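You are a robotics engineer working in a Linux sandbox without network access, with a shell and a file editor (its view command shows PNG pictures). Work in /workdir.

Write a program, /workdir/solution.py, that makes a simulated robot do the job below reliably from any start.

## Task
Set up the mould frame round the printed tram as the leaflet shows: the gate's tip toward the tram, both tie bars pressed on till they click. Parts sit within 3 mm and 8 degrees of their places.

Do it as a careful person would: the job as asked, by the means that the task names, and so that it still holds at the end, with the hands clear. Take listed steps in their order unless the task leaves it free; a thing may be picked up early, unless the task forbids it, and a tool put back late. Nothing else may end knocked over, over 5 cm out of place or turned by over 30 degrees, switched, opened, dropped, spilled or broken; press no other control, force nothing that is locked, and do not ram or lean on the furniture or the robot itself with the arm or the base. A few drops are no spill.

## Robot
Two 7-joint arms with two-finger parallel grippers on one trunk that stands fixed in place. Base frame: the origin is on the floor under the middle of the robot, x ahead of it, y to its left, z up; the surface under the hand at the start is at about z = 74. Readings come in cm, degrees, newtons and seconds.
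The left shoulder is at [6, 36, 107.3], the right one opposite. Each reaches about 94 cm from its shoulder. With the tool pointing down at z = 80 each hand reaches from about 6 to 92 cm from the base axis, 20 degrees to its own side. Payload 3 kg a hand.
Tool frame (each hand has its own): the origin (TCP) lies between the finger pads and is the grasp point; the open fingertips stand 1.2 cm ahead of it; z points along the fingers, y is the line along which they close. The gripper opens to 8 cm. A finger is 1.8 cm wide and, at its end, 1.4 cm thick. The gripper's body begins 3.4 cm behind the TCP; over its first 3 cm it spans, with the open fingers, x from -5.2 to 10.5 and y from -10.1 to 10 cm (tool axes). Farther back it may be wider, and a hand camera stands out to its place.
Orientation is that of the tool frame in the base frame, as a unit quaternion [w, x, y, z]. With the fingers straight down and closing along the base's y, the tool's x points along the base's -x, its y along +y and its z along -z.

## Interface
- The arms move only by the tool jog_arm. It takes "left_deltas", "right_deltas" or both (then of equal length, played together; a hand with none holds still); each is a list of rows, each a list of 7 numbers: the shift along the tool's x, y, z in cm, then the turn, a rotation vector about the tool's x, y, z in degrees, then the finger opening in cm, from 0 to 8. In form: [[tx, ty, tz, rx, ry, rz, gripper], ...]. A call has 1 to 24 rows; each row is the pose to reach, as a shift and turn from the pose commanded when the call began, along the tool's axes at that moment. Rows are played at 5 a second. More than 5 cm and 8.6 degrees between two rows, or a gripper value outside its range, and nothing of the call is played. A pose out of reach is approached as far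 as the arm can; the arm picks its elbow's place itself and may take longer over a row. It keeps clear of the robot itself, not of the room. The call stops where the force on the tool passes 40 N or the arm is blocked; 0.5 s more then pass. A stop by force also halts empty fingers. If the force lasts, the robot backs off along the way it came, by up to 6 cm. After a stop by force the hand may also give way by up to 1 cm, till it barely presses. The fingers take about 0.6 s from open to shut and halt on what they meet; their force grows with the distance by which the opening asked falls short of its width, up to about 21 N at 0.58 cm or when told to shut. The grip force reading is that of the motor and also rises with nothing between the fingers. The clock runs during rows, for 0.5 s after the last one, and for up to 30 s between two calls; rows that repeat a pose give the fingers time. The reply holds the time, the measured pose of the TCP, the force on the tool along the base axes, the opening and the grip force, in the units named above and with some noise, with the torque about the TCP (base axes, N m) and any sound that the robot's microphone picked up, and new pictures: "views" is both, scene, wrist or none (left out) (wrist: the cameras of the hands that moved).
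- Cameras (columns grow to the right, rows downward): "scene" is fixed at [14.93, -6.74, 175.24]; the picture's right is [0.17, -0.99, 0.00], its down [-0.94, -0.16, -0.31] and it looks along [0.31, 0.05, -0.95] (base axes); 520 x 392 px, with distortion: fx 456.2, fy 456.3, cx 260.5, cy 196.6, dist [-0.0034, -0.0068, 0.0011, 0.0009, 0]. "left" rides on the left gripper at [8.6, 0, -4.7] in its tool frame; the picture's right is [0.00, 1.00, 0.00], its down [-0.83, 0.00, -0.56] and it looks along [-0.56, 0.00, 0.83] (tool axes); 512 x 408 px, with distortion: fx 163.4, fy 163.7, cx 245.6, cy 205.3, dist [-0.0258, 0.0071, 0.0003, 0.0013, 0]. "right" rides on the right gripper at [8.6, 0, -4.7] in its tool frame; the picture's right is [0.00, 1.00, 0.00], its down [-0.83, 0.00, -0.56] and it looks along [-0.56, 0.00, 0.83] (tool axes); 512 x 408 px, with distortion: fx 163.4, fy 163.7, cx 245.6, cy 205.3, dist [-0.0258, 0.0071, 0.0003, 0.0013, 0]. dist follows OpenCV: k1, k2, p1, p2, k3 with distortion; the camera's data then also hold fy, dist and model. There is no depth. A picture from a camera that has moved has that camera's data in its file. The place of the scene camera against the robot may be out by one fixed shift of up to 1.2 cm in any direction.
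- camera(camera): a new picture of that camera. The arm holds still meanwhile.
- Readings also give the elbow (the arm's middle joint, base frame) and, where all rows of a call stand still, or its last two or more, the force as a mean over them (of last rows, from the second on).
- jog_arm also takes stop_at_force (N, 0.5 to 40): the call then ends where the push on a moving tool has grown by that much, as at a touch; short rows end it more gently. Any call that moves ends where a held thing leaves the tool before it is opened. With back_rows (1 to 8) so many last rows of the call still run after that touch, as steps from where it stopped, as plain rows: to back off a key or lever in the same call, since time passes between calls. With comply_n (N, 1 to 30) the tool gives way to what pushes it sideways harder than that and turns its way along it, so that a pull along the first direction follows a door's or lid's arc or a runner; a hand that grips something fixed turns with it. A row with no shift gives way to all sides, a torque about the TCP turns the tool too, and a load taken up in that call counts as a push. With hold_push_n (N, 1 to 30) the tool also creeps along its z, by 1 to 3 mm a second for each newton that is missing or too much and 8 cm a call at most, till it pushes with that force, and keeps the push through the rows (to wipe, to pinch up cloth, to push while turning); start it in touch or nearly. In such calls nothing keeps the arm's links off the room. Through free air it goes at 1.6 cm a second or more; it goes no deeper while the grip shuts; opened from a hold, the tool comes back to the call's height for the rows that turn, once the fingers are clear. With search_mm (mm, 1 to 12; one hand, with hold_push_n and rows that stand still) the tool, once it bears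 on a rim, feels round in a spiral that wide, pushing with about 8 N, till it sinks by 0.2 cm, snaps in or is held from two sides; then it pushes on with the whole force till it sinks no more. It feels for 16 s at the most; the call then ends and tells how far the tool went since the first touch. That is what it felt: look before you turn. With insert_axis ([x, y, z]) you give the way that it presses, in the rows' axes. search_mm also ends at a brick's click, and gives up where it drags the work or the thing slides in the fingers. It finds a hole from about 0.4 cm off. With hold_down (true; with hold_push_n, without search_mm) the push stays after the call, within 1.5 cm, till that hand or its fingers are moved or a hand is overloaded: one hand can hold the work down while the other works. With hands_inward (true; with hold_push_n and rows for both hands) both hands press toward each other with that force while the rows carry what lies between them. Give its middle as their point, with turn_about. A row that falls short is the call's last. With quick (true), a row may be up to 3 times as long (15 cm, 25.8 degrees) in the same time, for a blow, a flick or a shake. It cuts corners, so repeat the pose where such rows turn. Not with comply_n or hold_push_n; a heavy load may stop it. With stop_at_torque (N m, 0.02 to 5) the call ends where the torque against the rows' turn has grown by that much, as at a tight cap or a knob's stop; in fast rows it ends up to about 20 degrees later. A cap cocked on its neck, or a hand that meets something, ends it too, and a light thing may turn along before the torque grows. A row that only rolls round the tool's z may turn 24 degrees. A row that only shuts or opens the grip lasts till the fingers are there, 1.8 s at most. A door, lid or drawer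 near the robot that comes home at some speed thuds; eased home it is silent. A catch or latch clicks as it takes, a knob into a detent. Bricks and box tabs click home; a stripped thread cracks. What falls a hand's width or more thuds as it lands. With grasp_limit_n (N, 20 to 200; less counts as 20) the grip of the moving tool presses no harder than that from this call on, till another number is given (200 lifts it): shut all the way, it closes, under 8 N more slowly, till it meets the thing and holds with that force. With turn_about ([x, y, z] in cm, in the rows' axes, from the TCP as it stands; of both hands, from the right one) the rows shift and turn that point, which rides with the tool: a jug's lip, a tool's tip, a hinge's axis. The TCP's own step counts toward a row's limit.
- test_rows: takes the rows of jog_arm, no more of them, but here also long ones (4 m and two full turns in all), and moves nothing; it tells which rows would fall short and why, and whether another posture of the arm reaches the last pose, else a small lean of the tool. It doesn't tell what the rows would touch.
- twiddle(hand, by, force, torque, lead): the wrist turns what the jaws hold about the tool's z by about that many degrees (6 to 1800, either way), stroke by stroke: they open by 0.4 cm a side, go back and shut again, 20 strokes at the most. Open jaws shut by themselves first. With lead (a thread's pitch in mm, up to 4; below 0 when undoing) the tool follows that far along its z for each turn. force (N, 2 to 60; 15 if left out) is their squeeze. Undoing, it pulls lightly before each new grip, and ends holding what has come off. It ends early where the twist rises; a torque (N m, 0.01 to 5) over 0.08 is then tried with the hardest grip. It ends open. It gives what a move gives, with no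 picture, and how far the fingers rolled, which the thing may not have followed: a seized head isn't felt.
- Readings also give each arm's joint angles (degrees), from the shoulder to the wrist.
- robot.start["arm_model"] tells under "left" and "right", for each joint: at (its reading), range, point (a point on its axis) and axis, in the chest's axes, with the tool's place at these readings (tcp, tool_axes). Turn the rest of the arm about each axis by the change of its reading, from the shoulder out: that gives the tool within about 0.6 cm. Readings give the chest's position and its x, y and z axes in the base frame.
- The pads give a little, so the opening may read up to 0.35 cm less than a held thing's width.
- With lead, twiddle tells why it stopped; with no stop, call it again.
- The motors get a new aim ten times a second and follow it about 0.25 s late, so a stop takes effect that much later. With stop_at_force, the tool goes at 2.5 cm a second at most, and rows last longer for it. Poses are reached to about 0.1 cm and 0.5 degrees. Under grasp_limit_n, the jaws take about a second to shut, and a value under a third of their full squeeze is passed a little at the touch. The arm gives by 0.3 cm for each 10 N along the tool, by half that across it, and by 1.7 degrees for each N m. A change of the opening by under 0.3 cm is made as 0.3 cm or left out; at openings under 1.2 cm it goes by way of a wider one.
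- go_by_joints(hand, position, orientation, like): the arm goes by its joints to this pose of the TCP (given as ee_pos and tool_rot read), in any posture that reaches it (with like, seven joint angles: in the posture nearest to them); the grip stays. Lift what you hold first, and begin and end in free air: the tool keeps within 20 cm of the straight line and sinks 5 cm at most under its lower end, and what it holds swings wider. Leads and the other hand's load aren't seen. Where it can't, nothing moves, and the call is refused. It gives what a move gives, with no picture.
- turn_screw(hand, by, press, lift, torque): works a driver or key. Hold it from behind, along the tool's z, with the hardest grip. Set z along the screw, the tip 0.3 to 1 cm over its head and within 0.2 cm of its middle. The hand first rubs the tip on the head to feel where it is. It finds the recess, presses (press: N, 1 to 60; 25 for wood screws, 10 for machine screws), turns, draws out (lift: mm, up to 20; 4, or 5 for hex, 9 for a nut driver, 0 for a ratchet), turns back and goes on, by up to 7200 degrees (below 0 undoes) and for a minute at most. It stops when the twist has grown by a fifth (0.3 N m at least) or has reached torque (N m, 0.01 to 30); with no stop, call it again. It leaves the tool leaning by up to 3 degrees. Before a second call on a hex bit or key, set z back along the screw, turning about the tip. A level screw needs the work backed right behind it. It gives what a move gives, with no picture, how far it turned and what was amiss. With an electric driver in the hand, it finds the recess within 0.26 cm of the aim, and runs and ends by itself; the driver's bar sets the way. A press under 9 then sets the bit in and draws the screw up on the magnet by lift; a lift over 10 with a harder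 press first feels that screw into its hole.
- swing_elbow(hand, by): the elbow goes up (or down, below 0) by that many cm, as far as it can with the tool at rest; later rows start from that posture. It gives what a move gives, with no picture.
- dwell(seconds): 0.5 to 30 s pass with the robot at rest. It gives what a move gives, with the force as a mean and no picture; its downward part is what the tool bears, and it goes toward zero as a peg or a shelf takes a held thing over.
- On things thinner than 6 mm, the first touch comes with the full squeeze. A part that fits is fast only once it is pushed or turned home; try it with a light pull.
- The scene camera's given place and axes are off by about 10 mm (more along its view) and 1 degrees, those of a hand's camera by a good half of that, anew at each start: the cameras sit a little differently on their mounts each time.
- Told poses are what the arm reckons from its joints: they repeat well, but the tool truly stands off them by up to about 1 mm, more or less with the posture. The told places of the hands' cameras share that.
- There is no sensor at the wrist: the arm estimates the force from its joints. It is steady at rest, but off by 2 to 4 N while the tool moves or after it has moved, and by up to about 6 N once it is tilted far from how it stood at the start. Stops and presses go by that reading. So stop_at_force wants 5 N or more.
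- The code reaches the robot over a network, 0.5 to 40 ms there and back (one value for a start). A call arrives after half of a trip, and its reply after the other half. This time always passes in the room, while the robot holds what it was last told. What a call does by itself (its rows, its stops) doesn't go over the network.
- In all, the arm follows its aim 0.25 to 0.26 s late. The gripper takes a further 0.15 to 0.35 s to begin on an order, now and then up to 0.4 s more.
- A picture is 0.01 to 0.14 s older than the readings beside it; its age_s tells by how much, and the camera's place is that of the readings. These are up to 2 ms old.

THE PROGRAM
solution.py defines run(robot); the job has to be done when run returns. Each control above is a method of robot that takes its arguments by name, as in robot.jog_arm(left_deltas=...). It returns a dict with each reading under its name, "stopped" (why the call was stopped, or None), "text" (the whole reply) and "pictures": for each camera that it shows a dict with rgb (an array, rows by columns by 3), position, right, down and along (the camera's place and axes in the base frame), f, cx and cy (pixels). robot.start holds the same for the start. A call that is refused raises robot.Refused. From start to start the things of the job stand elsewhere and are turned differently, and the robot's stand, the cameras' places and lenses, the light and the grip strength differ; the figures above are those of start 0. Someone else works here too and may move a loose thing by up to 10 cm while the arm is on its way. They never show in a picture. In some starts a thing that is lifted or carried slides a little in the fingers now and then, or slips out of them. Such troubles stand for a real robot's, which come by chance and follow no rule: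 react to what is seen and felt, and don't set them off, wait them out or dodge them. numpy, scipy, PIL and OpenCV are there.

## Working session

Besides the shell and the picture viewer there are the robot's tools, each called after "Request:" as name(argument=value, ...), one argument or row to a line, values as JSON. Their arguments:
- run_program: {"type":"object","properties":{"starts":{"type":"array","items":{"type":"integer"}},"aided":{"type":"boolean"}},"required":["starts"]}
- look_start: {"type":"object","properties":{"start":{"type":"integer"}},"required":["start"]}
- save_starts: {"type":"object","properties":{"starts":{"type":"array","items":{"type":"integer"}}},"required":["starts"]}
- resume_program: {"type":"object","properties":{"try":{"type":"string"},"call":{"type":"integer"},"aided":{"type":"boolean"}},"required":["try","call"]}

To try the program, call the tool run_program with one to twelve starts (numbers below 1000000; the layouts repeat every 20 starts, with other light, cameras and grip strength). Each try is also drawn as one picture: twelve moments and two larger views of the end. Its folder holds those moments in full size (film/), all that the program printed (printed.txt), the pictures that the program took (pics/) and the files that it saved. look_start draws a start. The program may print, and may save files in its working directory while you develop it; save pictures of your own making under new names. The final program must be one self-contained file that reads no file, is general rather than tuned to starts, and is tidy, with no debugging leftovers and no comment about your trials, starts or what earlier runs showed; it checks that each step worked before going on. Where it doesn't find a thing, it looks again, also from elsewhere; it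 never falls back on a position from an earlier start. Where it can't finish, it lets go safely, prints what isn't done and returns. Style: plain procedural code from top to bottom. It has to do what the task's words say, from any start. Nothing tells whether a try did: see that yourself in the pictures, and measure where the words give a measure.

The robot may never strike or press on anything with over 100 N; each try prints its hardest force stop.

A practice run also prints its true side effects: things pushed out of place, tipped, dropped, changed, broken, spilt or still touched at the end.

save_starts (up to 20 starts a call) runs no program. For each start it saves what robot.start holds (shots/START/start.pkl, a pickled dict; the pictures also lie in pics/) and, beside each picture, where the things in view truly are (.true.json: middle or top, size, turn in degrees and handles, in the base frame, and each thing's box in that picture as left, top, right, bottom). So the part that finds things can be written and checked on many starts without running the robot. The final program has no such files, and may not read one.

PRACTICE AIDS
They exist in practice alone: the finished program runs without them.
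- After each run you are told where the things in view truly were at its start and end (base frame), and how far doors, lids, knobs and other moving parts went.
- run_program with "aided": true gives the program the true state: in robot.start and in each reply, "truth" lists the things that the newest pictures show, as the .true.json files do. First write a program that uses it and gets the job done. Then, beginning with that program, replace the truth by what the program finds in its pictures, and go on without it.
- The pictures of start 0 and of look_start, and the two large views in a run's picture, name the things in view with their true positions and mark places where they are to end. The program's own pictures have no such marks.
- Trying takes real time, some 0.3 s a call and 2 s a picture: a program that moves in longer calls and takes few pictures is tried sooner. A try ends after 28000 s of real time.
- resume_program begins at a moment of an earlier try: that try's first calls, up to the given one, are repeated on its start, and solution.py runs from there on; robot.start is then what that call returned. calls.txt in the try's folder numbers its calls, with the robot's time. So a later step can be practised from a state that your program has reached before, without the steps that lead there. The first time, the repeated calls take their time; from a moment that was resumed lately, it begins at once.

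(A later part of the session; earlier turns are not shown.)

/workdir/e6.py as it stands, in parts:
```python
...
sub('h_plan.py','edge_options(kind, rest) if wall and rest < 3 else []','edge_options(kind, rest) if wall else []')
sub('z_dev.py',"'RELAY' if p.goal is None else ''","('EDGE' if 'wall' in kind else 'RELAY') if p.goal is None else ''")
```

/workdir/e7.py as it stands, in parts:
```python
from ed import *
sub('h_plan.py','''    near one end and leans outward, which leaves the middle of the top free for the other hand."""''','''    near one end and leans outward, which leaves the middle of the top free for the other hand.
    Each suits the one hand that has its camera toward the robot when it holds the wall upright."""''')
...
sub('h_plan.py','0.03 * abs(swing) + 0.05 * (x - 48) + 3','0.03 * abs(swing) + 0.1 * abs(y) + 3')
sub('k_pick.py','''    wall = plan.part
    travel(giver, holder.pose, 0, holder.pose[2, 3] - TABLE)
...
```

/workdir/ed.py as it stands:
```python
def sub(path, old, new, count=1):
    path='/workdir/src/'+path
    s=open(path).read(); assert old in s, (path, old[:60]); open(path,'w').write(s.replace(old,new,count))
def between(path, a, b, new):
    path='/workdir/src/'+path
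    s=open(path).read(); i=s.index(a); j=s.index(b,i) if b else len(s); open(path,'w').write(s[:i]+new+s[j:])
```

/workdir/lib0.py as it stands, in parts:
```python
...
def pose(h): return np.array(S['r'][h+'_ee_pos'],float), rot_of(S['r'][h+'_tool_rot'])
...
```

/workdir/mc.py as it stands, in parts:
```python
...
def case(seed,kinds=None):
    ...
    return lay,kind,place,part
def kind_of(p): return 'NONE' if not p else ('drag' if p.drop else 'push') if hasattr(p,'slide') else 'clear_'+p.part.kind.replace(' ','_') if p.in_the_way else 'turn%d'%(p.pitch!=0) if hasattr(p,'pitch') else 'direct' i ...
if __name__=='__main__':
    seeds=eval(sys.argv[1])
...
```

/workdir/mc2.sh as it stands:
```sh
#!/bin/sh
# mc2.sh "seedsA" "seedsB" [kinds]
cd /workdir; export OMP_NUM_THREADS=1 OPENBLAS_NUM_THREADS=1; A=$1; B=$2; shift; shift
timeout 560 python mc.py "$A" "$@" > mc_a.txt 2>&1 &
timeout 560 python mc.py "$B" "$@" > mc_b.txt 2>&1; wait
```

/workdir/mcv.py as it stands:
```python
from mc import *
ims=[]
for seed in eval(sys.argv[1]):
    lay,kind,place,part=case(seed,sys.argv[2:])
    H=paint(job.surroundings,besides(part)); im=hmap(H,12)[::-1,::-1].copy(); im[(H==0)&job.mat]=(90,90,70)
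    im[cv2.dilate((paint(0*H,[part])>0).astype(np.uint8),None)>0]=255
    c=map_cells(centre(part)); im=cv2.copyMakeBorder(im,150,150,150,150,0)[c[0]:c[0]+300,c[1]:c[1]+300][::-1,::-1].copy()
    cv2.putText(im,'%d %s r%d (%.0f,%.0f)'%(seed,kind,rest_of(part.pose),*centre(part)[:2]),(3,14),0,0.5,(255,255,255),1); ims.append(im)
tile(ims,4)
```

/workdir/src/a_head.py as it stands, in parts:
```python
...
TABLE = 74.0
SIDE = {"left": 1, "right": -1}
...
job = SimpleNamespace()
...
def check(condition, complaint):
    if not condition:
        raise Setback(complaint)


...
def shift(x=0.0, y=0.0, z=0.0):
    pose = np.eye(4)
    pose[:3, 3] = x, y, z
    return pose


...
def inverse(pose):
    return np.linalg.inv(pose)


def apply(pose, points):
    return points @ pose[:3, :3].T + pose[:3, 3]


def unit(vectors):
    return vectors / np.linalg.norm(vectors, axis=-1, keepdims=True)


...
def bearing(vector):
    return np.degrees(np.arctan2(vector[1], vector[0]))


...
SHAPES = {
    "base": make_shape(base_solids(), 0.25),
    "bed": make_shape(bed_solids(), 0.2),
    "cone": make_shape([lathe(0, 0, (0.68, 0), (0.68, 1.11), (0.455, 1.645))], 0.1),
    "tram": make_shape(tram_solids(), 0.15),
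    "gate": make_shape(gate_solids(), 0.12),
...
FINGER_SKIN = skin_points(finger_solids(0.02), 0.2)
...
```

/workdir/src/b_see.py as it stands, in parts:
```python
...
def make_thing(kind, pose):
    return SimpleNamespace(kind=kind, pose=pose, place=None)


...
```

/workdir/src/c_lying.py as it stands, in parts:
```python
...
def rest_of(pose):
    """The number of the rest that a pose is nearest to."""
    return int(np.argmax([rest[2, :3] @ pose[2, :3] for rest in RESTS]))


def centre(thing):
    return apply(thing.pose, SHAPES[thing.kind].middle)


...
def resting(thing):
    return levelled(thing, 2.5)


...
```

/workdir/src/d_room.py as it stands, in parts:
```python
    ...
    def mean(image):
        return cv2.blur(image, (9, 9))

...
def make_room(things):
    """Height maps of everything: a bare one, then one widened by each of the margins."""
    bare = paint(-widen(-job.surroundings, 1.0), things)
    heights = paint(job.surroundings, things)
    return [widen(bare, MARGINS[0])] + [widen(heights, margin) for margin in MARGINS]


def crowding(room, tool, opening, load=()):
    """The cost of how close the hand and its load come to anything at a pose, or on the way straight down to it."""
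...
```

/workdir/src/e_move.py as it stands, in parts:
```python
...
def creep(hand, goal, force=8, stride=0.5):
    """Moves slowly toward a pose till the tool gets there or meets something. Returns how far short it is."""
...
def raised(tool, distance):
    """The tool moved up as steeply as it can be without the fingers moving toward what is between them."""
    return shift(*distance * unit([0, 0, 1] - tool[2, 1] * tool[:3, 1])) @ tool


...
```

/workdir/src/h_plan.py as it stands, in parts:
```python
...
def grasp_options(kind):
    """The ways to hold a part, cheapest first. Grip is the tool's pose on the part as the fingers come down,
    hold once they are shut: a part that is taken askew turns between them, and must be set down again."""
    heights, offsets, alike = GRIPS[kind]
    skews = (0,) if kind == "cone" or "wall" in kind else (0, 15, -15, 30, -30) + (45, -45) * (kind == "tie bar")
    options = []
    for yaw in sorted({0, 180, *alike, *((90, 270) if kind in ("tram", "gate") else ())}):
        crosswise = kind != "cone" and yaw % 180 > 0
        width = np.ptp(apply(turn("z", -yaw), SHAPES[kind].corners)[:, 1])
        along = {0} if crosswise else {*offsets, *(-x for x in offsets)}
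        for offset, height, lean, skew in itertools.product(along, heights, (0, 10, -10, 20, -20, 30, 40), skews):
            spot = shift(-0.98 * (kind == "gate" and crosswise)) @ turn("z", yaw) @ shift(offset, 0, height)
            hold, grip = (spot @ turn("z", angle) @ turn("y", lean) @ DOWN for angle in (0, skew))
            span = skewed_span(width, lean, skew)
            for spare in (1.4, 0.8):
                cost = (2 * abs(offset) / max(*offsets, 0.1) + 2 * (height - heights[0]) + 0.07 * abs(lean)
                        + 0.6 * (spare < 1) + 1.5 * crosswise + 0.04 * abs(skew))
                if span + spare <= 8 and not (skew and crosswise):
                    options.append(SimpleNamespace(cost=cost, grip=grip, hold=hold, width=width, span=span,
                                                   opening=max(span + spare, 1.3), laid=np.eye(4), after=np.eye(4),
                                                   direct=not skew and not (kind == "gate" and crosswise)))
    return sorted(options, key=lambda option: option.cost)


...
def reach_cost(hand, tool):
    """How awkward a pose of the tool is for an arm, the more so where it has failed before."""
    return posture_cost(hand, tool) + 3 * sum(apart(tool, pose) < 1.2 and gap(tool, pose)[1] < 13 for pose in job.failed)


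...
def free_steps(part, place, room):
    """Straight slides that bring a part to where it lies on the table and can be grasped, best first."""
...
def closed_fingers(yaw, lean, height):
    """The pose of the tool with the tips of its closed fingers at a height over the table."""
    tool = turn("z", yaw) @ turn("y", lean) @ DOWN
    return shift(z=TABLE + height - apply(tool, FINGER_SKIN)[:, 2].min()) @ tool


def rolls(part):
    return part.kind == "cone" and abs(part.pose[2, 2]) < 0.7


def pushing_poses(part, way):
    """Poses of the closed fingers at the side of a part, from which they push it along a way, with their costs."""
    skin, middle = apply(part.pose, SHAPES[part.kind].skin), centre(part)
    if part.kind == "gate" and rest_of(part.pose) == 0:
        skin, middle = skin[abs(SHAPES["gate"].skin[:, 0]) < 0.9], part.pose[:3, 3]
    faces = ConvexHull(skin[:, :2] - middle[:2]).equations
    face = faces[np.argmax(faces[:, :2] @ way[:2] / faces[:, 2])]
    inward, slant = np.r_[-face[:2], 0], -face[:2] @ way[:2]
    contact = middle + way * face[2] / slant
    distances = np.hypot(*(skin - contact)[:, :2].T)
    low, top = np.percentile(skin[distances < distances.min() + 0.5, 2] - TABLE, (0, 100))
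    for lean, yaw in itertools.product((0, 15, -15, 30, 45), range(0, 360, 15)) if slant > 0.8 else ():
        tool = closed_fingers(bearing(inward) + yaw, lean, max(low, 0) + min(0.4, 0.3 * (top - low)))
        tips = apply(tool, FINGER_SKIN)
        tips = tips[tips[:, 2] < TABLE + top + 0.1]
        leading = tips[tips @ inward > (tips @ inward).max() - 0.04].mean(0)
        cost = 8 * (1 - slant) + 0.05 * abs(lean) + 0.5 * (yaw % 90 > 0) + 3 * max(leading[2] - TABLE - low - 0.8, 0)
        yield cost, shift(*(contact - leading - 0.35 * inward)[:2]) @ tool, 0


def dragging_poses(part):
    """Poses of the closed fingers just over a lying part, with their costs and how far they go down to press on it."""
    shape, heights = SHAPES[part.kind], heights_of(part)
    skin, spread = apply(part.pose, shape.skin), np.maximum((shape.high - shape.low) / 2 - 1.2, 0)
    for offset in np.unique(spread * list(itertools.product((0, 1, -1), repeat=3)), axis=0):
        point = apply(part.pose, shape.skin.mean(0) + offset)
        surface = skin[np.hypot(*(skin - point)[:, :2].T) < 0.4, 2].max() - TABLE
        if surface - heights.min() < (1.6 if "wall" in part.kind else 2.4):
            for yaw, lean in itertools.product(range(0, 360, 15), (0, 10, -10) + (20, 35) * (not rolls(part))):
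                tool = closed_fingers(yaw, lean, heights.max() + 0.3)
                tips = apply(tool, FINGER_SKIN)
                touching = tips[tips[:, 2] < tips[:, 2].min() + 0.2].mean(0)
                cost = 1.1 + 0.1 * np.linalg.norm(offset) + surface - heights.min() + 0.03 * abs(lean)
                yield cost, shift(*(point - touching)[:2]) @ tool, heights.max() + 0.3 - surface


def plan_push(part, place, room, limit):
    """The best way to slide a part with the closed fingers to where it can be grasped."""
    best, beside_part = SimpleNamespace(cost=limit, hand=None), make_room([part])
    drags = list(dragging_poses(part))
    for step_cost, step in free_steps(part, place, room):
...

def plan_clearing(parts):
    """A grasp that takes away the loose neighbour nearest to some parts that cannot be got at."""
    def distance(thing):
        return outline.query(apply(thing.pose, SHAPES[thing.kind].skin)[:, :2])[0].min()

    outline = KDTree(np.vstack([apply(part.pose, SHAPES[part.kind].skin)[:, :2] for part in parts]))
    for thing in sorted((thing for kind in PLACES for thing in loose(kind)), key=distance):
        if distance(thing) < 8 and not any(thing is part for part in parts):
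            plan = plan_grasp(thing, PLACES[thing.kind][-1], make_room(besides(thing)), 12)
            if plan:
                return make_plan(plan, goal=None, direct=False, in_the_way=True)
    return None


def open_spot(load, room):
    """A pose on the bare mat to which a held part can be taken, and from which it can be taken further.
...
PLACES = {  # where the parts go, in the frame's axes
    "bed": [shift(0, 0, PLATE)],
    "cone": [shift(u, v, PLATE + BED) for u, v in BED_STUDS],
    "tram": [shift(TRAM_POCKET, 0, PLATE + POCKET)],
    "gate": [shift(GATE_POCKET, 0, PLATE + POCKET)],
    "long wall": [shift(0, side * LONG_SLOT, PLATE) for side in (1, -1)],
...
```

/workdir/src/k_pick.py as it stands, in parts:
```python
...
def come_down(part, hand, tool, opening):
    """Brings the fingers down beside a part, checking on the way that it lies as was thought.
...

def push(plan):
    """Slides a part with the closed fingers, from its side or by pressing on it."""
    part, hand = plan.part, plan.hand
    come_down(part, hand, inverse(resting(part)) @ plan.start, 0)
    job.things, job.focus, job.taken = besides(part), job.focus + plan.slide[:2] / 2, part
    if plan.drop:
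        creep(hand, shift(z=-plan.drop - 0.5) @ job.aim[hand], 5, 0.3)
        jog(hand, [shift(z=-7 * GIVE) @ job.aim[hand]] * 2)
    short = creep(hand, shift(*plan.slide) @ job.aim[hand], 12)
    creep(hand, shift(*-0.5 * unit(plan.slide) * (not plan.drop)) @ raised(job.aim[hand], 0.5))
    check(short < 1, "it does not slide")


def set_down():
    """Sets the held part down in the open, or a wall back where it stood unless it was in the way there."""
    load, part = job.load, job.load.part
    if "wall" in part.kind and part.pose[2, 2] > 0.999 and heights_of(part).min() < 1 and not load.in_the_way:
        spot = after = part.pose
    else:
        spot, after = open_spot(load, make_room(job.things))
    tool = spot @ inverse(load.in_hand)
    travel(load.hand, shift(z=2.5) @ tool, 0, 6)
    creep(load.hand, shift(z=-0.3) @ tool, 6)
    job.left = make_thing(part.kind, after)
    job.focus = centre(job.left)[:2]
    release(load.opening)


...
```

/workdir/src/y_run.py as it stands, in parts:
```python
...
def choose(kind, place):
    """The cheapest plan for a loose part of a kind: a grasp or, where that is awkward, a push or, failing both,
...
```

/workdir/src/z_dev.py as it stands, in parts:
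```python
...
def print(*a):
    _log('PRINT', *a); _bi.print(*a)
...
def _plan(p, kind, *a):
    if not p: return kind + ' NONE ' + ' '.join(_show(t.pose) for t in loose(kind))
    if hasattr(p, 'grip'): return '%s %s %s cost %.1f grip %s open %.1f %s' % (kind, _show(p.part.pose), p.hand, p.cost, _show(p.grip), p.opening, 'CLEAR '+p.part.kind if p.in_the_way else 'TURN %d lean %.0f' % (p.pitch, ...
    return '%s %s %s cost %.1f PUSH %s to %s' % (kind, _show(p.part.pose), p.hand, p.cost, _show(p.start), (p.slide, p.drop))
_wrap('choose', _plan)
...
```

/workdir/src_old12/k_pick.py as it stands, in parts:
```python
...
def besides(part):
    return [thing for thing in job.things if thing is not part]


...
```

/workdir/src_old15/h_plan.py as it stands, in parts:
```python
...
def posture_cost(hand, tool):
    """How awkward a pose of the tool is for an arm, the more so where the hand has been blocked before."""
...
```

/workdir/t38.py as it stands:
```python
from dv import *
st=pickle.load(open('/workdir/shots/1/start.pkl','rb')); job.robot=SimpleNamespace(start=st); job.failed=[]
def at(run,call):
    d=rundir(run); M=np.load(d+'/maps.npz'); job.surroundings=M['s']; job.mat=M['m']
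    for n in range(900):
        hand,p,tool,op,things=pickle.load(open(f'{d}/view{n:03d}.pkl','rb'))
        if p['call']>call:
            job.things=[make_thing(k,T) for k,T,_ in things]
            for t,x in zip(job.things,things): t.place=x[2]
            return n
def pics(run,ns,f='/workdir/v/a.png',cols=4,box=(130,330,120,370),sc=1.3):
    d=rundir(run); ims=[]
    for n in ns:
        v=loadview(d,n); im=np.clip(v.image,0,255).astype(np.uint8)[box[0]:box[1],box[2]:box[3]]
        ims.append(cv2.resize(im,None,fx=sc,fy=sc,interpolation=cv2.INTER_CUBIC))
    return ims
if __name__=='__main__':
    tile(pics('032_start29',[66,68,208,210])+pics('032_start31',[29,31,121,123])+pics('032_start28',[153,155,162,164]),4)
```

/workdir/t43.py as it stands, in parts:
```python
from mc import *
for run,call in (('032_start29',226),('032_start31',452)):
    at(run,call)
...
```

Request:
run_program(
  starts=[83,86,94,95],
  aided=true,
)

```text
start 83: the program ran to its end; ended at 782 s after 476 calls; force stops 0; side effects: none; picture: runs/033_start83/film.png
truly, at the start (base frame, cm): parting bed middle [66.5, -17.7, 75.1], turned 33.0 degrees; printed tram middle [53.0, -16.1, 75.1], turned -103.0 degrees; pouring gate middle [64.2, -1.7, 75.2], turned -34.0 degrees; locating cone middle [48.5, -3.6, 74.8], turned 154.0 degrees; locating cone middle [70.0, 1.8, 74.8], turned 106.0 degrees; locating cone middle [47.0, -0.1, 74.8], turned 128.0 degrees; long mould wall middle [55.2, 23.1, 77.3], turned -67.0 degrees; long mould wall middle [51.0, 21.3, 77.3], turned -67.0 degrees; short mould wall middle [46.7, 19.4, 77.3], turned -67.0 degrees; short mould wall middle [42.5, 17.6, 77.3], turned -67.0 degrees; tie bar middle [73.8, 11.5,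 74.6], turned 175.0 degrees; tie bar middle [43.9, 6.8, 74.6], turned -65.0 degrees; slotted block middle [48.9, 20.4, 74.9], turned -67.0 degrees; green plug middle [60.2, 40.7, 74.7], turned -90.0 degrees; green lead middle [48.6, 44.0, 74.3]; dust filter middle [56.8, -35.5, 75.0], turned 90.0 degrees
truly, at the end (base frame, cm): parting bed middle [57.8, 0.0, 76.3], turned -90.0 degrees; printed tram middle [57.8, 0.7, 77.4], turned -90.0 degrees; pouring gate middle [57.8, -4.0, 77.2], turned -90.0 degrees; locating cone middle [56.0, 4.7, 77.6], turned 143.0 degrees; locating cone middle [59.7, -2.8, 77.6], turned 155.0 degrees; locating cone middle [59.6, 4.7, 77.6], turned 127.0 degrees; long mould wall middle [54.6, 0.0, 77.7], turned -90.0 degrees; long mould wall middle [60.9, 0.0, 77.7], turned -90.0 degrees; short mould wall middle [57.8, 7.2, 77.7], turned 0.0 degrees; short mould wall middle [57.8, -7.2, 77.7], turned 180.0 degrees; tie bar middle [57.8, 7.2, 81.1], turned -90.0 degrees; tie bar middle [57.8, -7.2, 81.1], turned -90.0 degrees; green lead middle [48.6, 44.0, 74.3]; filter fan middle [49.8, -42.0, 75.0], turned -78.0 degrees; filter chassis middle [56.8, -57.0, 75.0], turned -90.0 degrees
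The mould frame is set up.

start 86: the program ran to its end; ended at 880 s after 536 calls; force stops 0; side effects: none; picture: runs/033_start86/film.png
truly, at the start (base frame, cm): parting bed middle [58.1, -23.6, 75.1], turned 175.0 degrees; printed tram middle [39.5, -12.7, 75.1], turned -22.0 degrees; pouring gate middle [39.0, 6.2, 74.9], turned 101.0 degrees; locating cone middle [45.4, -18.3, 74.8], turned 117.0 degrees; locating cone middle [33.2, -3.6, 74.8], turned -6.0 degrees; locating cone middle [55.7, 8.2, 74.8], turned 122.0 degrees; long mould wall middle [55.6, 18.0, 77.3], turned -121.0 degrees; long mould wall middle [51.6, 20.3, 77.3], turned -121.0 degrees; short mould wall middle [47.7, 22.7, 77.3], turned -121.0 degrees; short mould wall middle [43.7, 25.0, 77.3], turned -121.0 degrees; tie bar middle [59.5, -4.2, 74.6], turned -2.0 degrees; tie bar middle [63.9, 10.1, 74.6], turned -171.0 degrees; slotted block middle [49.7, 21.5, 74.9], turned -121.0 degrees; green plug middle [50.2, 40.7, 74.7], turned -90.0 degrees; green plug middle [50.2, 47.3, 74.7], turned -90.0 degrees; dust filter middle [46.8, -35.5, 75.0], turned 90.0 degrees
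truly, at the end (base frame, cm): parting bed middle [47.8, 0.0, 76.3], turned -90.0 degrees; printed tram middle [47.8, 0.6, 77.4], turned -90.0 degrees; locating cone middle [49.6, 4.7, 77.6], turned -54.0 degrees; long mould wall middle [51.0, 0.0, 77.7], turned -90.0 degrees; long mould wall middle [44.7, 0.0, 77.7], turned -90.0 degrees; short mould wall middle [47.8, 7.2, 77.7], turned 0.0 degrees; short mould wall middle [47.8, -7.2, 77.7], turned 0.0 degrees; tie bar middle [47.8, -7.2, 81.1], turned -90.0 degrees; tie bar middle [47.8, 7.2, 81.1], turned -90.0 degrees; filter chassis middle [46.8, -57.0, 75.0], turned -90.0 degrees; filter fan middle [39.8, -42.0, 75.0], turned -78.0 degrees
The mould frame is set up.

start 94: the program ran to its end; ended at 765 s after 498 calls; force stops 1, the hardest at 40 N; side effects: none; picture: runs/033_start94/film.png
truly, at the start (base frame, cm): parting bed middle [56.0, -11.1, 75.1], turned 90.0 degrees; printed tram middle [34.4, 8.9, 75.1], turned -24.0 degrees; pouring gate middle [45.9, 3.7, 74.9], turned -119.0 degrees; locating cone middle [43.3, -4.3, 74.8], turned 162.0 degrees; locating cone middle [66.0, 0.4, 74.8], turned 131.0 degrees; locating cone middle [37.1, -2.6, 74.8], turned -55.0 degrees; long mould wall middle [54.1, 34.7, 77.3], turned -61.0 degrees; long mould wall middle [50.1, 32.5, 77.3], turned -61.0 degrees; short mould wall middle [46.0, 30.3, 77.3], turned -61.0 degrees; short mould wall middle [42.0, 28.1, 77.3], turned -61.0 degrees; tie bar middle [41.2, 15.1, 74.6], turned 18.0 degrees; tie bar middle [61.6, 29.4, 74.6], turned -18.0 degrees; slotted block middle [48.0, 31.4, 74.9], turned -61.0 degrees; green plug middle [55.2, 50.7, 74.7], turned -90.0 degrees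; dust filter middle [51.8, -25.5, 75.0], turned 90.0 degrees; green plug middle [55.2, 57.3, 74.7], turned -90.0 degrees
truly, at the end (base frame, cm): parting bed middle [52.8, 10.0, 76.3], turned -90.0 degrees; printed tram middle [52.8, 10.6, 77.4], turned -90.0 degrees; pouring gate middle [52.7, 5.9, 77.2], turned -90.0 degrees; locating cone middle [54.7, 7.2, 77.6], turned 104.0 degrees; locating cone middle [54.6, 14.7, 77.6], turned -56.0 degrees; long mould wall middle [49.7, 10.0, 77.7], turned -90.0 degrees; long mould wall middle [55.9, 10.0, 77.7], turned -90.0 degrees; short mould wall middle [52.8, 17.2, 77.7], turned 180.0 degrees; short mould wall middle [52.8, 2.8, 77.7], turned 0.0 degrees; tie bar middle [52.8, 17.3, 81.1], turned 90.0 degrees; tie bar middle [52.8, 2.8, 81.1], turned 90.0 degrees; filter chassis middle [51.8, -47.0, 75.0], turned -90.0 degrees; green plug middle [55.2, 50.7, 74.7], turned -90.0 degrees
gate: the fingers did not shut on it
gate: it does not slide
gate: it does not slide
The mould frame is set up.

start 95: the program ran to its end; ended at 927 s after 517 calls; force stops 1, the hardest at 40 N; side effects: none; picture: runs/033_start95/film.png
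truly, at the start (base frame, cm): parting bed middle [52.4, -24.8, 75.1], turned 94.0 degrees; printed tram middle [48.6, 1.8, 75.1], turned -133.0 degrees; pouring gate middle [47.3, -4.5, 74.9], turned -26.0 degrees; locating cone middle [59.6, 15.8, 74.8], turned 22.0 degrees; locating cone middle [51.8, -9.3, 74.8], turned 158.0 degrees; locating cone middle [41.9, -19.5, 74.8], turned 87.0 degrees; long mould wall middle [66.0, 25.2, 77.3], turned -89.0 degrees; long mould wall middle [61.4, 25.2, 77.3], turned -89.0 degrees; short mould wall middle [56.8, 25.1, 77.3], turned -89.0 degrees; short mould wall middle [52.2, 25.0, 77.3], turned -89.0 degrees; tie bar middle [66.9, -4.4, 74.6], turned -3.0 degrees; tie bar middle [47.6, 15.2, 74.6], turned 8.0 degrees; slotted block middle [59.1, 25.1, 74.9], turned -89.0 degrees; green plug middle [60.2, 40.7, 74.7], turned -90.0 degrees; green plug middle [60.2, 47.3, 74.7], turned -90.0 degrees; green lead middle [48.6, 44.0, 74.3]
truly, at the end (base frame, cm): parting bed middle [57.8, 0.1, 76.3], turned -90.0 degrees; printed tram middle [57.8, 0.6, 77.4], turned -90.0 degrees; pouring gate middle [57.7, -3.9, 77.2], turned -89.0 degrees; locating cone middle [59.6, 4.8, 77.6], turned 39.0 degrees; locating cone middle [59.7, -2.8, 77.6], turned 101.0 degrees; long mould wall middle [54.7, 0.0, 77.7], turned -90.0 degrees; long mould wall middle [60.9, 0.0, 77.7], turned -90.0 degrees; short mould wall middle [57.8, 7.2, 77.7], turned 0.0 degrees; short mould wall middle [57.8, -7.2, 77.7], turned 0.0 degrees; tie bar middle [57.8, 7.3, 81.1], turned 90.0 degrees; tie bar middle [57.8, -7.2, 81.1], turned 90.0 degrees; filter fan middle [49.8, -42.0, 75.0], turned -78.0 degrees; filter chassis middle [56.8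, -57.0, 75.0], turned -90.0 degrees
tram: it lies otherwise than it seemed to
tie bar: it does not slide
tie bar: it does not slide
The mould frame is set up.
```

```bash
cd /workdir && python ev.py 033 | cut -c1-420; for s in 83 86 94 95; do echo == $s; grep "PUSH\|<push \|push<\|FIND_LYING\|40 N\|PRINT" runs/033_start$s/log.txt | grep -v "come_down" | sed 's/ [a-z_]*<[a-z_]* / /' | cut -c1-175; done
```

```text
033_start83 DONE cones@v118/118 [77.6, 77.6, 77.6] TILT green plug 90 #176 relay gate; #338 search short; #366 push tie; #395 push tie; #422 push tie
033_start86 DONE cones@v129/129 [77.6, 77.6, 77.6] TILT green plug 90 #174 relay gate; #239 search gate; #271 notseen long; #356 relay tie; #414 push tie; #447 push tie; #471 relay tie
033_start94 DONE cones@v123/123 [77.6, 77.6, 77.6] TILT green plug 90 #107 search cone; #180 relay gate; #188 FORCE; #189 gate: the fingers did not shut on it; #196 push gate; #205 gate: it does not slide; #221 push gate; #231 gate: it does not slide; #247 push gate; #280 relay gate; #332 search gate
033_start95 DONE cones@v125/125 [77.6, 77.6, 77.6] TILT green plug 90 #151 search cone; #154 relay tram; #159 tram: it lies otherwise than it seemed to; #220 search gate; #353 search tie; #361 push tie; #371 tie bar: it does not slide; #394 push tie; #404 FORCE; #407 tie bar: it does not slide; #426 push tie; #461 push tie
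== 83
#206 FIND_LYING L0 v54+4 gate (64.02 -18.71 75.00) rest0 tilt 0 s0.85 TRUE [64.1, -18.8, 74.9] tilt 0 3s
#366 CHOOSE tie bar (73.73 11.69 74.00|84.0 t0.5) left cost 4.6 PUSH (74.04 11.61 76.98|165.0 t10.0) to (array([-5.17,  1.38,  0.  ]), np.float64(0.33695779376936064)) 31s
#374 jog l stop_a=5 (74.16 11.52 76.59|165.9 t9.8) miss [0.06 0.01 0.54] F [ 0.4 -2.3  0.7] w0.00 TOUCH 
#375 jog l  (74.17 11.51 76.59|165.9 t9.8) miss [ 0.01 -0.01  0.21] F [-0.3 -1.8  4. ] w0.00  
#376 jog l stop_a=12 (69.00 12.97 76.33|165.9 t9.9) miss [ 0.01  0.07 -0.05] F [-0.8 -1.7 -2.1] w0.00  
#377 jog l stop_a=8 (69.00 12.94 76.83|165.9 t9.9) miss [ 0.01  0.04 -0.05] F [-0.1 -1.9 -1.6] w0.00  
#395 FIND_LYING L1 v95+4 tie bar (73.18 11.74 74.62) rest0 tilt 0 s0.76 TRUE [73.2, 11.7, 74.6] tilt 0 4s
#395 CHOOSE tie bar (73.18 11.74 73.97|84.5 t0.0) left cost 4.0 PUSH (73.23 11.73 76.77|165.0 t0.0) to (array([-5.17,  1.38,  0.  ]), np.float64(0.30000000250869907)) 36s
#402 jog l stop_a=5 (73.37 11.66 76.45|164.9 t0.0) miss [ 0.04 -0.05  0.58] F [-1.1 -0.5 -1.2] w0.00 TOUCH 
#403 jog l  (73.39 11.65 76.45|164.9 t0.0) miss [ 0.02 -0.01  0.21] F [-1.7 -0.2  2.6] w0.00  
#404 jog l stop_a=12 (68.15 13.05 76.24|164.9 t0.0) miss [-0.05  0.01 -0.  ] F [ 0.  -0.7 -1. ] w0.00  
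#405 jog l stop_a=8 (68.18 13.06 76.72|164.9 t0.0) miss [-0.02  0.02 -0.02] F [ 1.9 -0.3 -3.1] w0.00  
#422 FIND_LYING L2 v103+4 tie bar (72.33 11.96 74.65) rest0 tilt 0 s0.75 TRUE [72.4, 11.9, 74.6] tilt 0 4s
#422 CHOOSE tie bar (72.33 11.96 74.00|-96.9 t0.0) left cost 3.8 PUSH (74.38 11.82 75.78|173.1 t15.0) to (array([-3.85,  0.  ,  0.  ]), 0) 34s
#429 jog l stop_a=12 (70.58 11.76 75.70|173.2 t15.1) miss [ 0.02 -0.02  0.02] F [ 1.3  0.3 -2.9] w0.00  
#430 jog l stop_a=8 (71.10 11.79 76.16|173.2 t15.0) miss [ 0.04  0.01 -0.02] F [-1.3  0.6 -2.6] w0.00  
#446 FIND_LYING L3 v111+4 tie bar (68.87 12.09 74.67) rest0 tilt 0 s0.79 TRUE [68.9, 12.0, 74.6] tilt 0 4s
#476 PRINT The mould frame is set up.
== 86
#212 FIND_LYING L0 v54+4 gate (54.29 -18.61 75.01) rest0 tilt 0 s0.82 TRUE [54.2, -18.6, 74.9] tilt 0 3s
#389 FIND_LYING L1 v93+4 tie bar (54.90 -19.29 74.67) rest0 tilt 0 s0.94 TRUE [54.9, -19.3, 74.6] tilt 0 4s
#414 CHOOSE tie bar (63.92 10.19 73.97|99.2 t0.5) left cost 5.1 PUSH (63.97 10.20 76.79|165.0 t0.0) to (array([-4.63,  2.67,  0.  ]), np.float64(0.31989459166237855)) 40s
#423 jog l stop_a=5 (63.99 10.16 76.51|165.1 t0.3) miss [ 0.05 -0.01  0.59] F [-1.5  3.   3.5] w0.00 TOUCH 
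#424 jog l  (64.01 10.15 76.50|165.1 t0.3) miss [ 0.02 -0.01  0.2 ] F [-2.4  3.6  7.2] w0.00  
#425 jog l stop_a=12 (59.30 12.87 76.32|165.1 t0.3) miss [-0.06  0.04  0.02] F [-1.2  1.7 -0.2] w0.00  
#426 jog l stop_a=8 (59.29 12.87 76.79|165.1 t0.3) miss [-0.07  0.04 -0.01] F [-1.2  2.4 -2.9] w0.00  
#447 FIND_LYING L2 v105+4 tie bar (63.14 10.87 74.66) rest0 tilt 0 s0.89 TRUE [63.2, 10.8, 74.6] tilt 0 4s
#447 CHOOSE tie bar (63.14 10.87 74.01|99.8 t0.0) left cost 3.7 PUSH (65.43 12.30 75.60|174.8 t0.0) to (array([-3.85,  0.  ,  0.  ]), 0) 36s
#454 jog l stop_a=12 (61.60 12.36 75.56|174.5 t0.1) miss [-0.01  0.02  0.01] F [-1.7  0.5  2.2] w0.00  
#455 jog l stop_a=8 (62.14 12.39 76.13|174.5 t0.1) miss [0.03 0.05 0.08] F [-3.   2.1  0.1] w0.00  
#471 FIND_LYING L3 v113+4 tie bar (59.94 10.23 74.65) rest0 tilt 0 s0.84 TRUE [60.0, 10.2, 74.6] tilt 0 4s
#505 FIND_LYING L4 v122+4 tie bar (54.96 -19.02 74.70) rest0 tilt 0 s0.89 TRUE [54.9, -19.0, 74.6] tilt 0 4s
#536 PRINT The mould frame is set up.
== 94
#188 jog l  (46.03 3.65 77.01|150.6 t10.1) miss [ 0.06 -0.13  0.39] F [-1.7  0.2  4.6] w1.70 the force on the tool passed its limit at 40 N (the readings are from after the st
#189 PRINT gate: the fingers did not shut on it
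#196 CHOOSE gate (46.05 3.55 74.07|-117.3 t0.2) left cost 4.5 PUSH (46.29 4.03 77.47|165.0 t0.0) to (array([-2.72, -2.72,  0.  ]), np.float64(0.3038110248323447)) 5s
#202 jog l stop_a=5 (46.36 4.02 77.14|165.4 t0.4) miss [0.08 0.   0.45] F [-0.3 -0.2  1.1] w0.00 TOUCH 
#203 jog l  (46.38 4.00 77.14|165.4 t0.3) miss [ 0.02 -0.02  0.21] F [-1.2  0.7  5.4] w0.00  
#204 jog l stop_a=12 (45.47 3.12 77.14|165.4 t0.3) miss [1.83 1.82 0.21] F [-0.4 -0.1  1.8] w0.00 TOUCH 
#205 jog l stop_a=8 (45.49 3.22 77.42|165.4 t0.3) miss [ 0.02  0.1  -0.22] F [-0.2  0.  -0.8] w0.00  
#205 PRINT gate: it does not slide
#221 FIND_LYING L0 v58+4 gate (46.26 3.89 75.01) rest0 tilt 0 s0.88 TRUE [46.2, 3.9, 74.9] tilt 0 4s
#221 CHOOSE gate (45.82 3.02 74.06|-116.8 t0.0) left cost 4.5 PUSH (46.05 3.50 77.46|180.0 t0.0) to (array([-3.33, -1.93,  0.  ]), np.float64(0.3000000000396197)) 6s
#228 jog l stop_a=5 (46.03 3.47 77.12|-179.1 t0.0) miss [-0.01 -0.01  0.44] F [ 0.5  0.4 -0.3] w0.00 TOUCH 
#229 jog l  (46.05 3.45 77.11|-179.1 t0.0) miss [ 0.02 -0.02  0.2 ] F [-0.5  1.3  4.7] w0.00  
#230 jog l stop_a=12 (45.61 3.17 77.11|-179.1 t0.0) miss [2.91 1.63 0.2 ] F [ 0.1 -0.6  0.4] w0.00 TOUCH 
#231 jog l stop_a=8 (45.56 3.21 77.43|-179.1 t0.0) miss [-0.05  0.04 -0.18] F [-0.2  0.3 -1.6] w0.00  
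#231 PRINT gate: it does not slide
#247 FIND_LYING L1 v66+4 gate (46.20 3.63 75.03) rest0 tilt 0 s0.87 TRUE [46.1, 3.6, 74.9] tilt 0 4s
#247 CHOOSE gate (45.76 2.76 74.08|-116.9 t0.0) right cost 4.5 PUSH (45.99 3.25 77.48|-165.0 t0.0) to (array([-3.33, -1.93,  0.  ]), np.float64(0.30000000014014727)) 6s
#258 jog r stop_a=5 (45.92 3.31 77.12|-164.6 t0.5) miss [0.1  0.07 0.42] F [0.5 0.5 1. ] w0.00 TOUCH 
#259 jog r  (45.93 3.32 77.12|-164.6 t0.3) miss [0.01 0.01 0.21] F [-0.3 -0.4  5.1] w0.00  
#260 jog r stop_a=12 (42.43 1.41 77.11|-164.5 t0.2) miss [-0.16  0.03  0.2 ] F [-0.3  0.9  6.8] w0.00  
#261 jog r stop_a=8 (42.54 1.34 77.41|-164.6 t0.4) miss [-0.04 -0.05  0.  ] F [-0.1 -0.8 -1.4] w0.00  
#280 FIND_LYING L2 v74+4 gate (45.39 2.79 75.02) rest0 tilt 0 s0.88 TRUE [45.4, 2.8, 74.9] tilt 0 5s
#312 FIND_LYING L3 v83+4 gate (44.94 -7.54 74.99) rest0 tilt 0 s0.84 TRUE [45.0, -7.6, 74.9] tilt 0 3s
#498 PRINT The mould frame is set up.
== 95
#159 PRINT tram: it lies otherwise than it seemed to
#176 FIND_LYING L0 v48+4 tram (45.50 7.81 75.15) rest0 tilt 0 s0.94 TRUE [45.6, 7.8, 75.1] tilt 0 4s
#361 CHOOSE tie bar (66.85 -4.37 73.95|86.9 t0.7) left cost 7.9 PUSH (67.03 -1.56 76.79|15.0 t0.0) to (array([ 0.  , 15.35,  0.  ]), np.float64(0.3143041046677866)) 59s
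#368 jog l stop_a=5 (66.92 -1.63 76.48|14.4 t0.3) miss [ 0.03 -0.05  0.54] F [ 2.5 -0.1 -0.3] w0.00 TOUCH 
#369 jog l  (66.93 -1.64 76.48|14.4 t0.4) miss [ 0.01 -0.01  0.21] F [1.4 0.6 3.2] w0.00  
#370 jog l stop_a=12 (66.93 2.18 76.47|14.4 t0.3) miss [  0.01 -11.54   0.2 ] F [-1.3  1.3  3.9] w0.00 TOUCH 
#371 jog l stop_a=8 (66.95 2.11 76.73|14.4 t0.3) miss [ 0.02 -0.07 -0.24] F [ 0.  -0.4 -1.4] w0.00  
#371 PRINT tie bar: it does not slide
#394 FIND_LYING L1 v94+4 tie bar (67.18 -3.00 74.69) rest0 tilt 0 s0.88 TRUE [67.2, -3.1, 74.6] tilt 0 6s
#394 CHOOSE tie bar (67.18 -3.00 74.04|-94.5 t0.0) left cost 6.9 PUSH (67.12 -3.00 76.84|15.0 t0.0) to (array([ 0.  , 15.35,  0.  ]), np.float64(0.3000000030632066)) 63s
#404 jog l stop_a=5 (66.95 -3.05 76.43|14.9 t0.2) miss [-0.01 -0.03  0.48] F [ 0.2  1.2 -0.7] w0.00 the force on the tool passed its limit at 40 N (the readings are from after
#405 jog l  (66.97 -3.06 76.43|14.9 t0.2) miss [ 0.02 -0.01  0.21] F [-0.9  1.9  2.9] w0.00  
#406 jog l stop_a=12 (66.97 2.98 76.45|14.9 t0.2) miss [ 0.02 -9.32  0.23] F [0.  0.7 3.6] w0.00 TOUCH 
#407 jog l stop_a=8 (66.94 2.89 76.75|14.9 t0.1) miss [-0.03 -0.09 -0.2 ] F [ 0.2 -1.5 -1.9] w0.00  
#407 PRINT tie bar: it does not slide
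#426 FIND_LYING L2 v102+4 tie bar (67.69 -0.81 74.65) rest0 tilt 0 s0.91 TRUE [67.7, -0.9, 74.6] tilt 0 5s
#426 CHOOSE tie bar (67.69 -0.81 74.00|84.5 t0.0) left cost 6.1 PUSH (68.00 1.98 76.80|15.0 t0.0) to (array([ 0.  , 12.35,  0.  ]), np.float64(0.30000000340064337)) 59s
#438 jog l stop_a=5 (67.78 1.90 76.58|14.7 t0.1) miss [-0.08 -0.04  0.6 ] F [-0.2  1.7 -0.1] w0.00 TOUCH 
#439 jog l  (67.80 1.91 76.57|14.7 t0.2) miss [0.02 0.01 0.2 ] F [-1.2  2.6  3.9] w0.00  
#441 jog l stop_a=12 (67.78 14.29 76.38|14.7 t0.2) miss [0.   0.04 0.01] F [ 0.4 -1.   0.3] w0.00  
#442 jog l stop_a=8 (67.77 14.30 76.90|14.7 t0.2) miss [-0.01  0.05  0.03] F [ 0.2 -0.5 -0.6] w0.00  
#461 FIND_LYING L3 v110+4 tie bar (67.66 1.97 74.69) rest0 tilt 0 s0.87 TRUE [67.8, 2.0, 74.6] tilt 0 5s
#461 CHOOSE tie bar (67.66 1.97 74.04|81.8 t0.0) left cost 4.7 PUSH (66.61 -3.78 75.83|171.8 t15.0) to (array([2.55, 9.51, 0.  ]), 0) 49s
#469 jog l stop_a=12 (69.20 5.72 75.70|171.4 t15.1) miss [-0.   -0.06 -0.04] F [ 0.6  0.1 -0.6] w0.00  
#470 jog l stop_a=8 (69.07 5.30 76.26|171.4 t15.1) miss [-0.    0.    0.02] F [ 0.1  1.4 -1.1] w0.00  
#486 FIND_LYING L4 v118+4 tie bar (69.58 11.08 74.70) rest0 tilt 0 s0.86 TRUE [69.7, 11.1, 74.6] tilt 0 4s
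#517 PRINT The mould frame is set up.
```

```bash
cd /workdir && python - <<'E'
from ed import *
between('h_plan.py','def rolls(part):','def plan_clearing','''def pushing_poses(part, way):
    """Poses of the closed fingers at the side of a part, from which they push it along a way, with their costs."""
    skin, middle = apply(part.pose, SHAPES[part.kind].skin), centre(part)
    if part.kind == "gate" and rest_of(part.pose) == 0:
        skin, middle = skin[abs(SHAPES["gate"].skin[:, 0]) < 0.9], part.pose[:3, 3]
    faces = ConvexHull(skin[:, :2] - middle[:2]).equations
    face = faces[np.argmax(faces[:, :2] @ way[:2] / faces[:, 2])]
    inward, across, slant = np.r_[-face[:2], 0], np.array([face[1], -face[0], 0]), -face[:2] @ way[:2]
    contact = middle + way * face[2] / slant
    distances = np.hypot(*(skin - contact)[:, :2].T)
    low, top = np.percentile(skin[distances < distances.min() + 0.5, 2] - TABLE, (0, 100))
    heights = [max(low, 0) + min(0.4, 0.3 * (top - low))] + [top - 0.25] * int(1 < top - low < 2.5)
    for lean, yaw, height in itertools.product((0, 15, -15, 30, 45), range(0, 360, 15), heights) if slant > 0.8 else ():
        tool = closed_fingers(bearing(inward) + yaw, lean, height)
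        tips = apply(tool, FINGER_SKIN)
        tips = tips[tips[:, 2] < TABLE + top + 0.1]
        leading = tips[tips @ inward > (tips @ inward).max() - 0.04]
        point, leeway = leading.mean(0), max(np.ptp(leading @ across) / 2 - 0.25, 0)
        cost = 8 * (1 - slant) + 0.05 * abs(lean) + 0.5 * (yaw % 90 > 0) + 3 * max(point[2] - TABLE - low - 0.8, 0)
        for aside in sorted({0, leeway, -leeway}):
            yield cost + abs(aside), shift(*(contact - point - 0.35 * inward + aside * across)[:2]) @ tool


def plan_push(part, place, room, limit):
    """The best way to slide a part with the closed fingers to where it can be grasped."""
    @functools.cache
    def starts(way):
        return [(cost, start) for cost, start in pushing_poses(part, np.array(way))
                if crowding(room, start, 0) < np.inf and crowding(beside_part, start, 0) < np.inf]

    best, beside_part = SimpleNamespace(cost=limit, hand=None), make_room([part])
    for step_cost, step in free_steps(part, place, room):
        slide = step + 0.35 * unit(step)
        for cost, start in starts(tuple(unit(step).round(6))) if step_cost < best.cost else ():
            posture, hand = min((max(reach_cost(hand, start), posture_cost(hand, shift(*slide) @ start)), hand) for hand in SIDE)
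            cost, tight = cost + step_cost + posture, 0
            for share in (1, 0, 0.5, 0.25, 0.75, 0.1, 0.4, 0.6, 0.9):
                if cost + tight < best.cost:
                    tight = max(tight, crowding(room, shift(*slide * share) @ start, 0))
            if cost + tight < best.cost:
                best = SimpleNamespace(cost=cost + tight, part=part, hand=hand, start=start, slide=slide)
    return best if best.hand else None


''')
between('k_pick.py','def push(plan):','def set_down','''def push(plan):
    """Slides a part with the closed fingers."""
    part, hand = plan.part, plan.hand
    come_down(part, hand, inverse(resting(part)) @ plan.start, 0)
    job.things, job.focus, job.taken = besides(part), job.focus + plan.slide[:2] / 2, part
    short = creep(hand, shift(*plan.slide) @ job.aim[hand], 12)
    creep(hand, shift(*-0.5 * unit(plan.slide)) @ raised(job.aim[hand], 0.5))
    check(short < 1, "it does not slide")


''')
sub('h_plan.py','''        along = {0} if crosswise else {*offsets, *(-x for x in offsets)}
        for offset, height, lean, skew in itertools.product(along, heights, (0, 10, -10, 20, -20, 30, 40), skews):
''','''        along = {0} if crosswise else {*offsets, *(-x for x in offsets)}
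        levels = heights[:1] if crosswise and kind == "gate" else heights  # higher up, a finger rides up its tip
        for offset, height, lean, skew in itertools.product(along, levels, (0, 10, -10, 20, -20, 30, 40), skews):
''')
sub('z_dev.py','(p.slide, p.drop)','p.slide')
s=open('mc.py').read().replace("('drag' if p.drop else 'push')","'push'"); open('mc.py','w').write(s)
E
cat mc_b.txt | head -0; ./mc2.sh "range(400,700)" "range(700,1000)"; cat mc_a.txt mc_b.txt | wc -l; cat mc_a.txt mc_b.txt | awk '{c[$3" "$5]++} END{for(k in c) print k,c[k]}' | sort | tr '\n' ';'; grep -h "NONE\|Error" mc_?.txt; cat mc_a.txt mc_b.txt > mc_all.txt
```

```text
600
bed direct 27;bed push 1;bed relay 6;bed turn1 23;cone clear_long_wall 1;cone clear_short_wall 3;cone clear_tie_bar 1;cone direct 22;cone push 8;cone turn0 42;cone turn1 64;gate direct 8;gate relay 5;gate turn0 18;gate turn1 27;long_wall NONE 1;long_wall clear_short_wall 7;long_wall clear_tie_bar 2;long_wall direct 71;long_wall push 7;long_wall relay 13;long_wall turn0 9;short_wall clear_tie_bar 4;short_wall direct 7;short_wall push 6;short_wall relay 13;short_wall turn0 61;tie_bar NONE 1;tie_bar direct 28;tie_bar push 7;tie_bar relay 6;tie_bar turn0 12;tie_bar turn1 37;tram direct 20;tram relay 1;tram turn0 10;tram turn1 21;426 1 long_wall rest1 NONE 99.0 1s
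858 2 tie_bar rest2 NONE 99.0 0s
```

```bash
cd /workdir && cat > t46.py <<'E'
from mc import *
def chain(kind,place):
    seq=[]
    for _ in range(6):
        p=choose(kind,place); seq.append(kind_of(p).replace('clear_','-')+(' %.0f'%p.cost if p else ''))
        if not p or not getattr(p,'in_the_way',0): break
        job.things=besides(p.part); spot,after=open_spot(p,make_room(job.things)); job.things.append(make_thing(p.part.kind,after))
    return seq
if __name__=='__main__':
    for seed in eval(sys.argv[1]):
        if seed==-1: at('032_start29',226); print('plate cone',chain('cone',PLACES['cone'][1])); continue
        lay,kind,place,part=case(seed); print(seed,kind,rest_of(part.pose),chain(kind,place),flush=True)
E
S=$(grep clear mc_all.txt | awk '{printf "%s,",$1}'); export OMP_NUM_THREADS=1 OPENBLAS_NUM_THREADS=1
timeout 560 python t46.py "[-1,44,273,324,335,392,349]" > mc_a.txt & timeout 560 python t46.py "[$S]" ; wait; cat mc_a.txt; python mcv.py "[426,858]"
```

```text
403 cone 4 ['-long_wall 1', 'turn0 6']
446 short wall 2 ['-tie_bar 0', 'NONE']
480 short wall 2 ['-tie_bar 4', 'NONE']
515 long wall 2 ['-short_wall 2', '-tie_bar 4', '-short_wall 2', '-tie_bar 0', '-short_wall 1', '-short_wall 1']
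533 long wall 2 ['-short_wall 1', '-short_wall 1', 'NONE']
572 long wall 2 ['-short_wall 1', '-short_wall 1', 'NONE']
587 cone 4 ['-short_wall 2', '-long_wall 1', '-short_wall 2', '-long_wall 1', 'turn0 5']
696 long wall 1 ['-short_wall 1', '-short_wall 1', '-tie_bar 2', 'NONE']
719 short wall 1 ['-tie_bar 7', 'turn0 6']
787 cone 4 ['-short_wall 1', '-long_wall 1', 'push 11']
831 long wall 1 ['-tie_bar 1', '-short_wall 1', 'push 7']
837 long wall 1 ['-short_wall 1', '-short_wall 1', 'NONE']
849 long wall 1 ['-tie_bar 9', 'push 4']
882 long wall 2 ['-short_wall 1', '-short_wall 1', 'NONE']
884 long wall 2 ['-short_wall 1', '-short_wall 1', 'NONE']
887 short wall 2 ['-tie_bar 1', 'turn0 4']
990 cone 4 ['-tie_bar 3', '-long_wall 1', 'push 13']
plate cone ['NONE']
44 cone 4 ['-short_wall 1', 'turn0 6']
273 cone 0 ['direct 8']
324 cone 3 ['push 7']
335 cone 4 ['push 12']
392 cone 0 ['push 5']
349 tram 1 ['push 7']
```

```bash
cd /workdir && python mcv.py "[446,480,515,533,572,696,837,882,884,426,858]"
```

```text
(no output)
```

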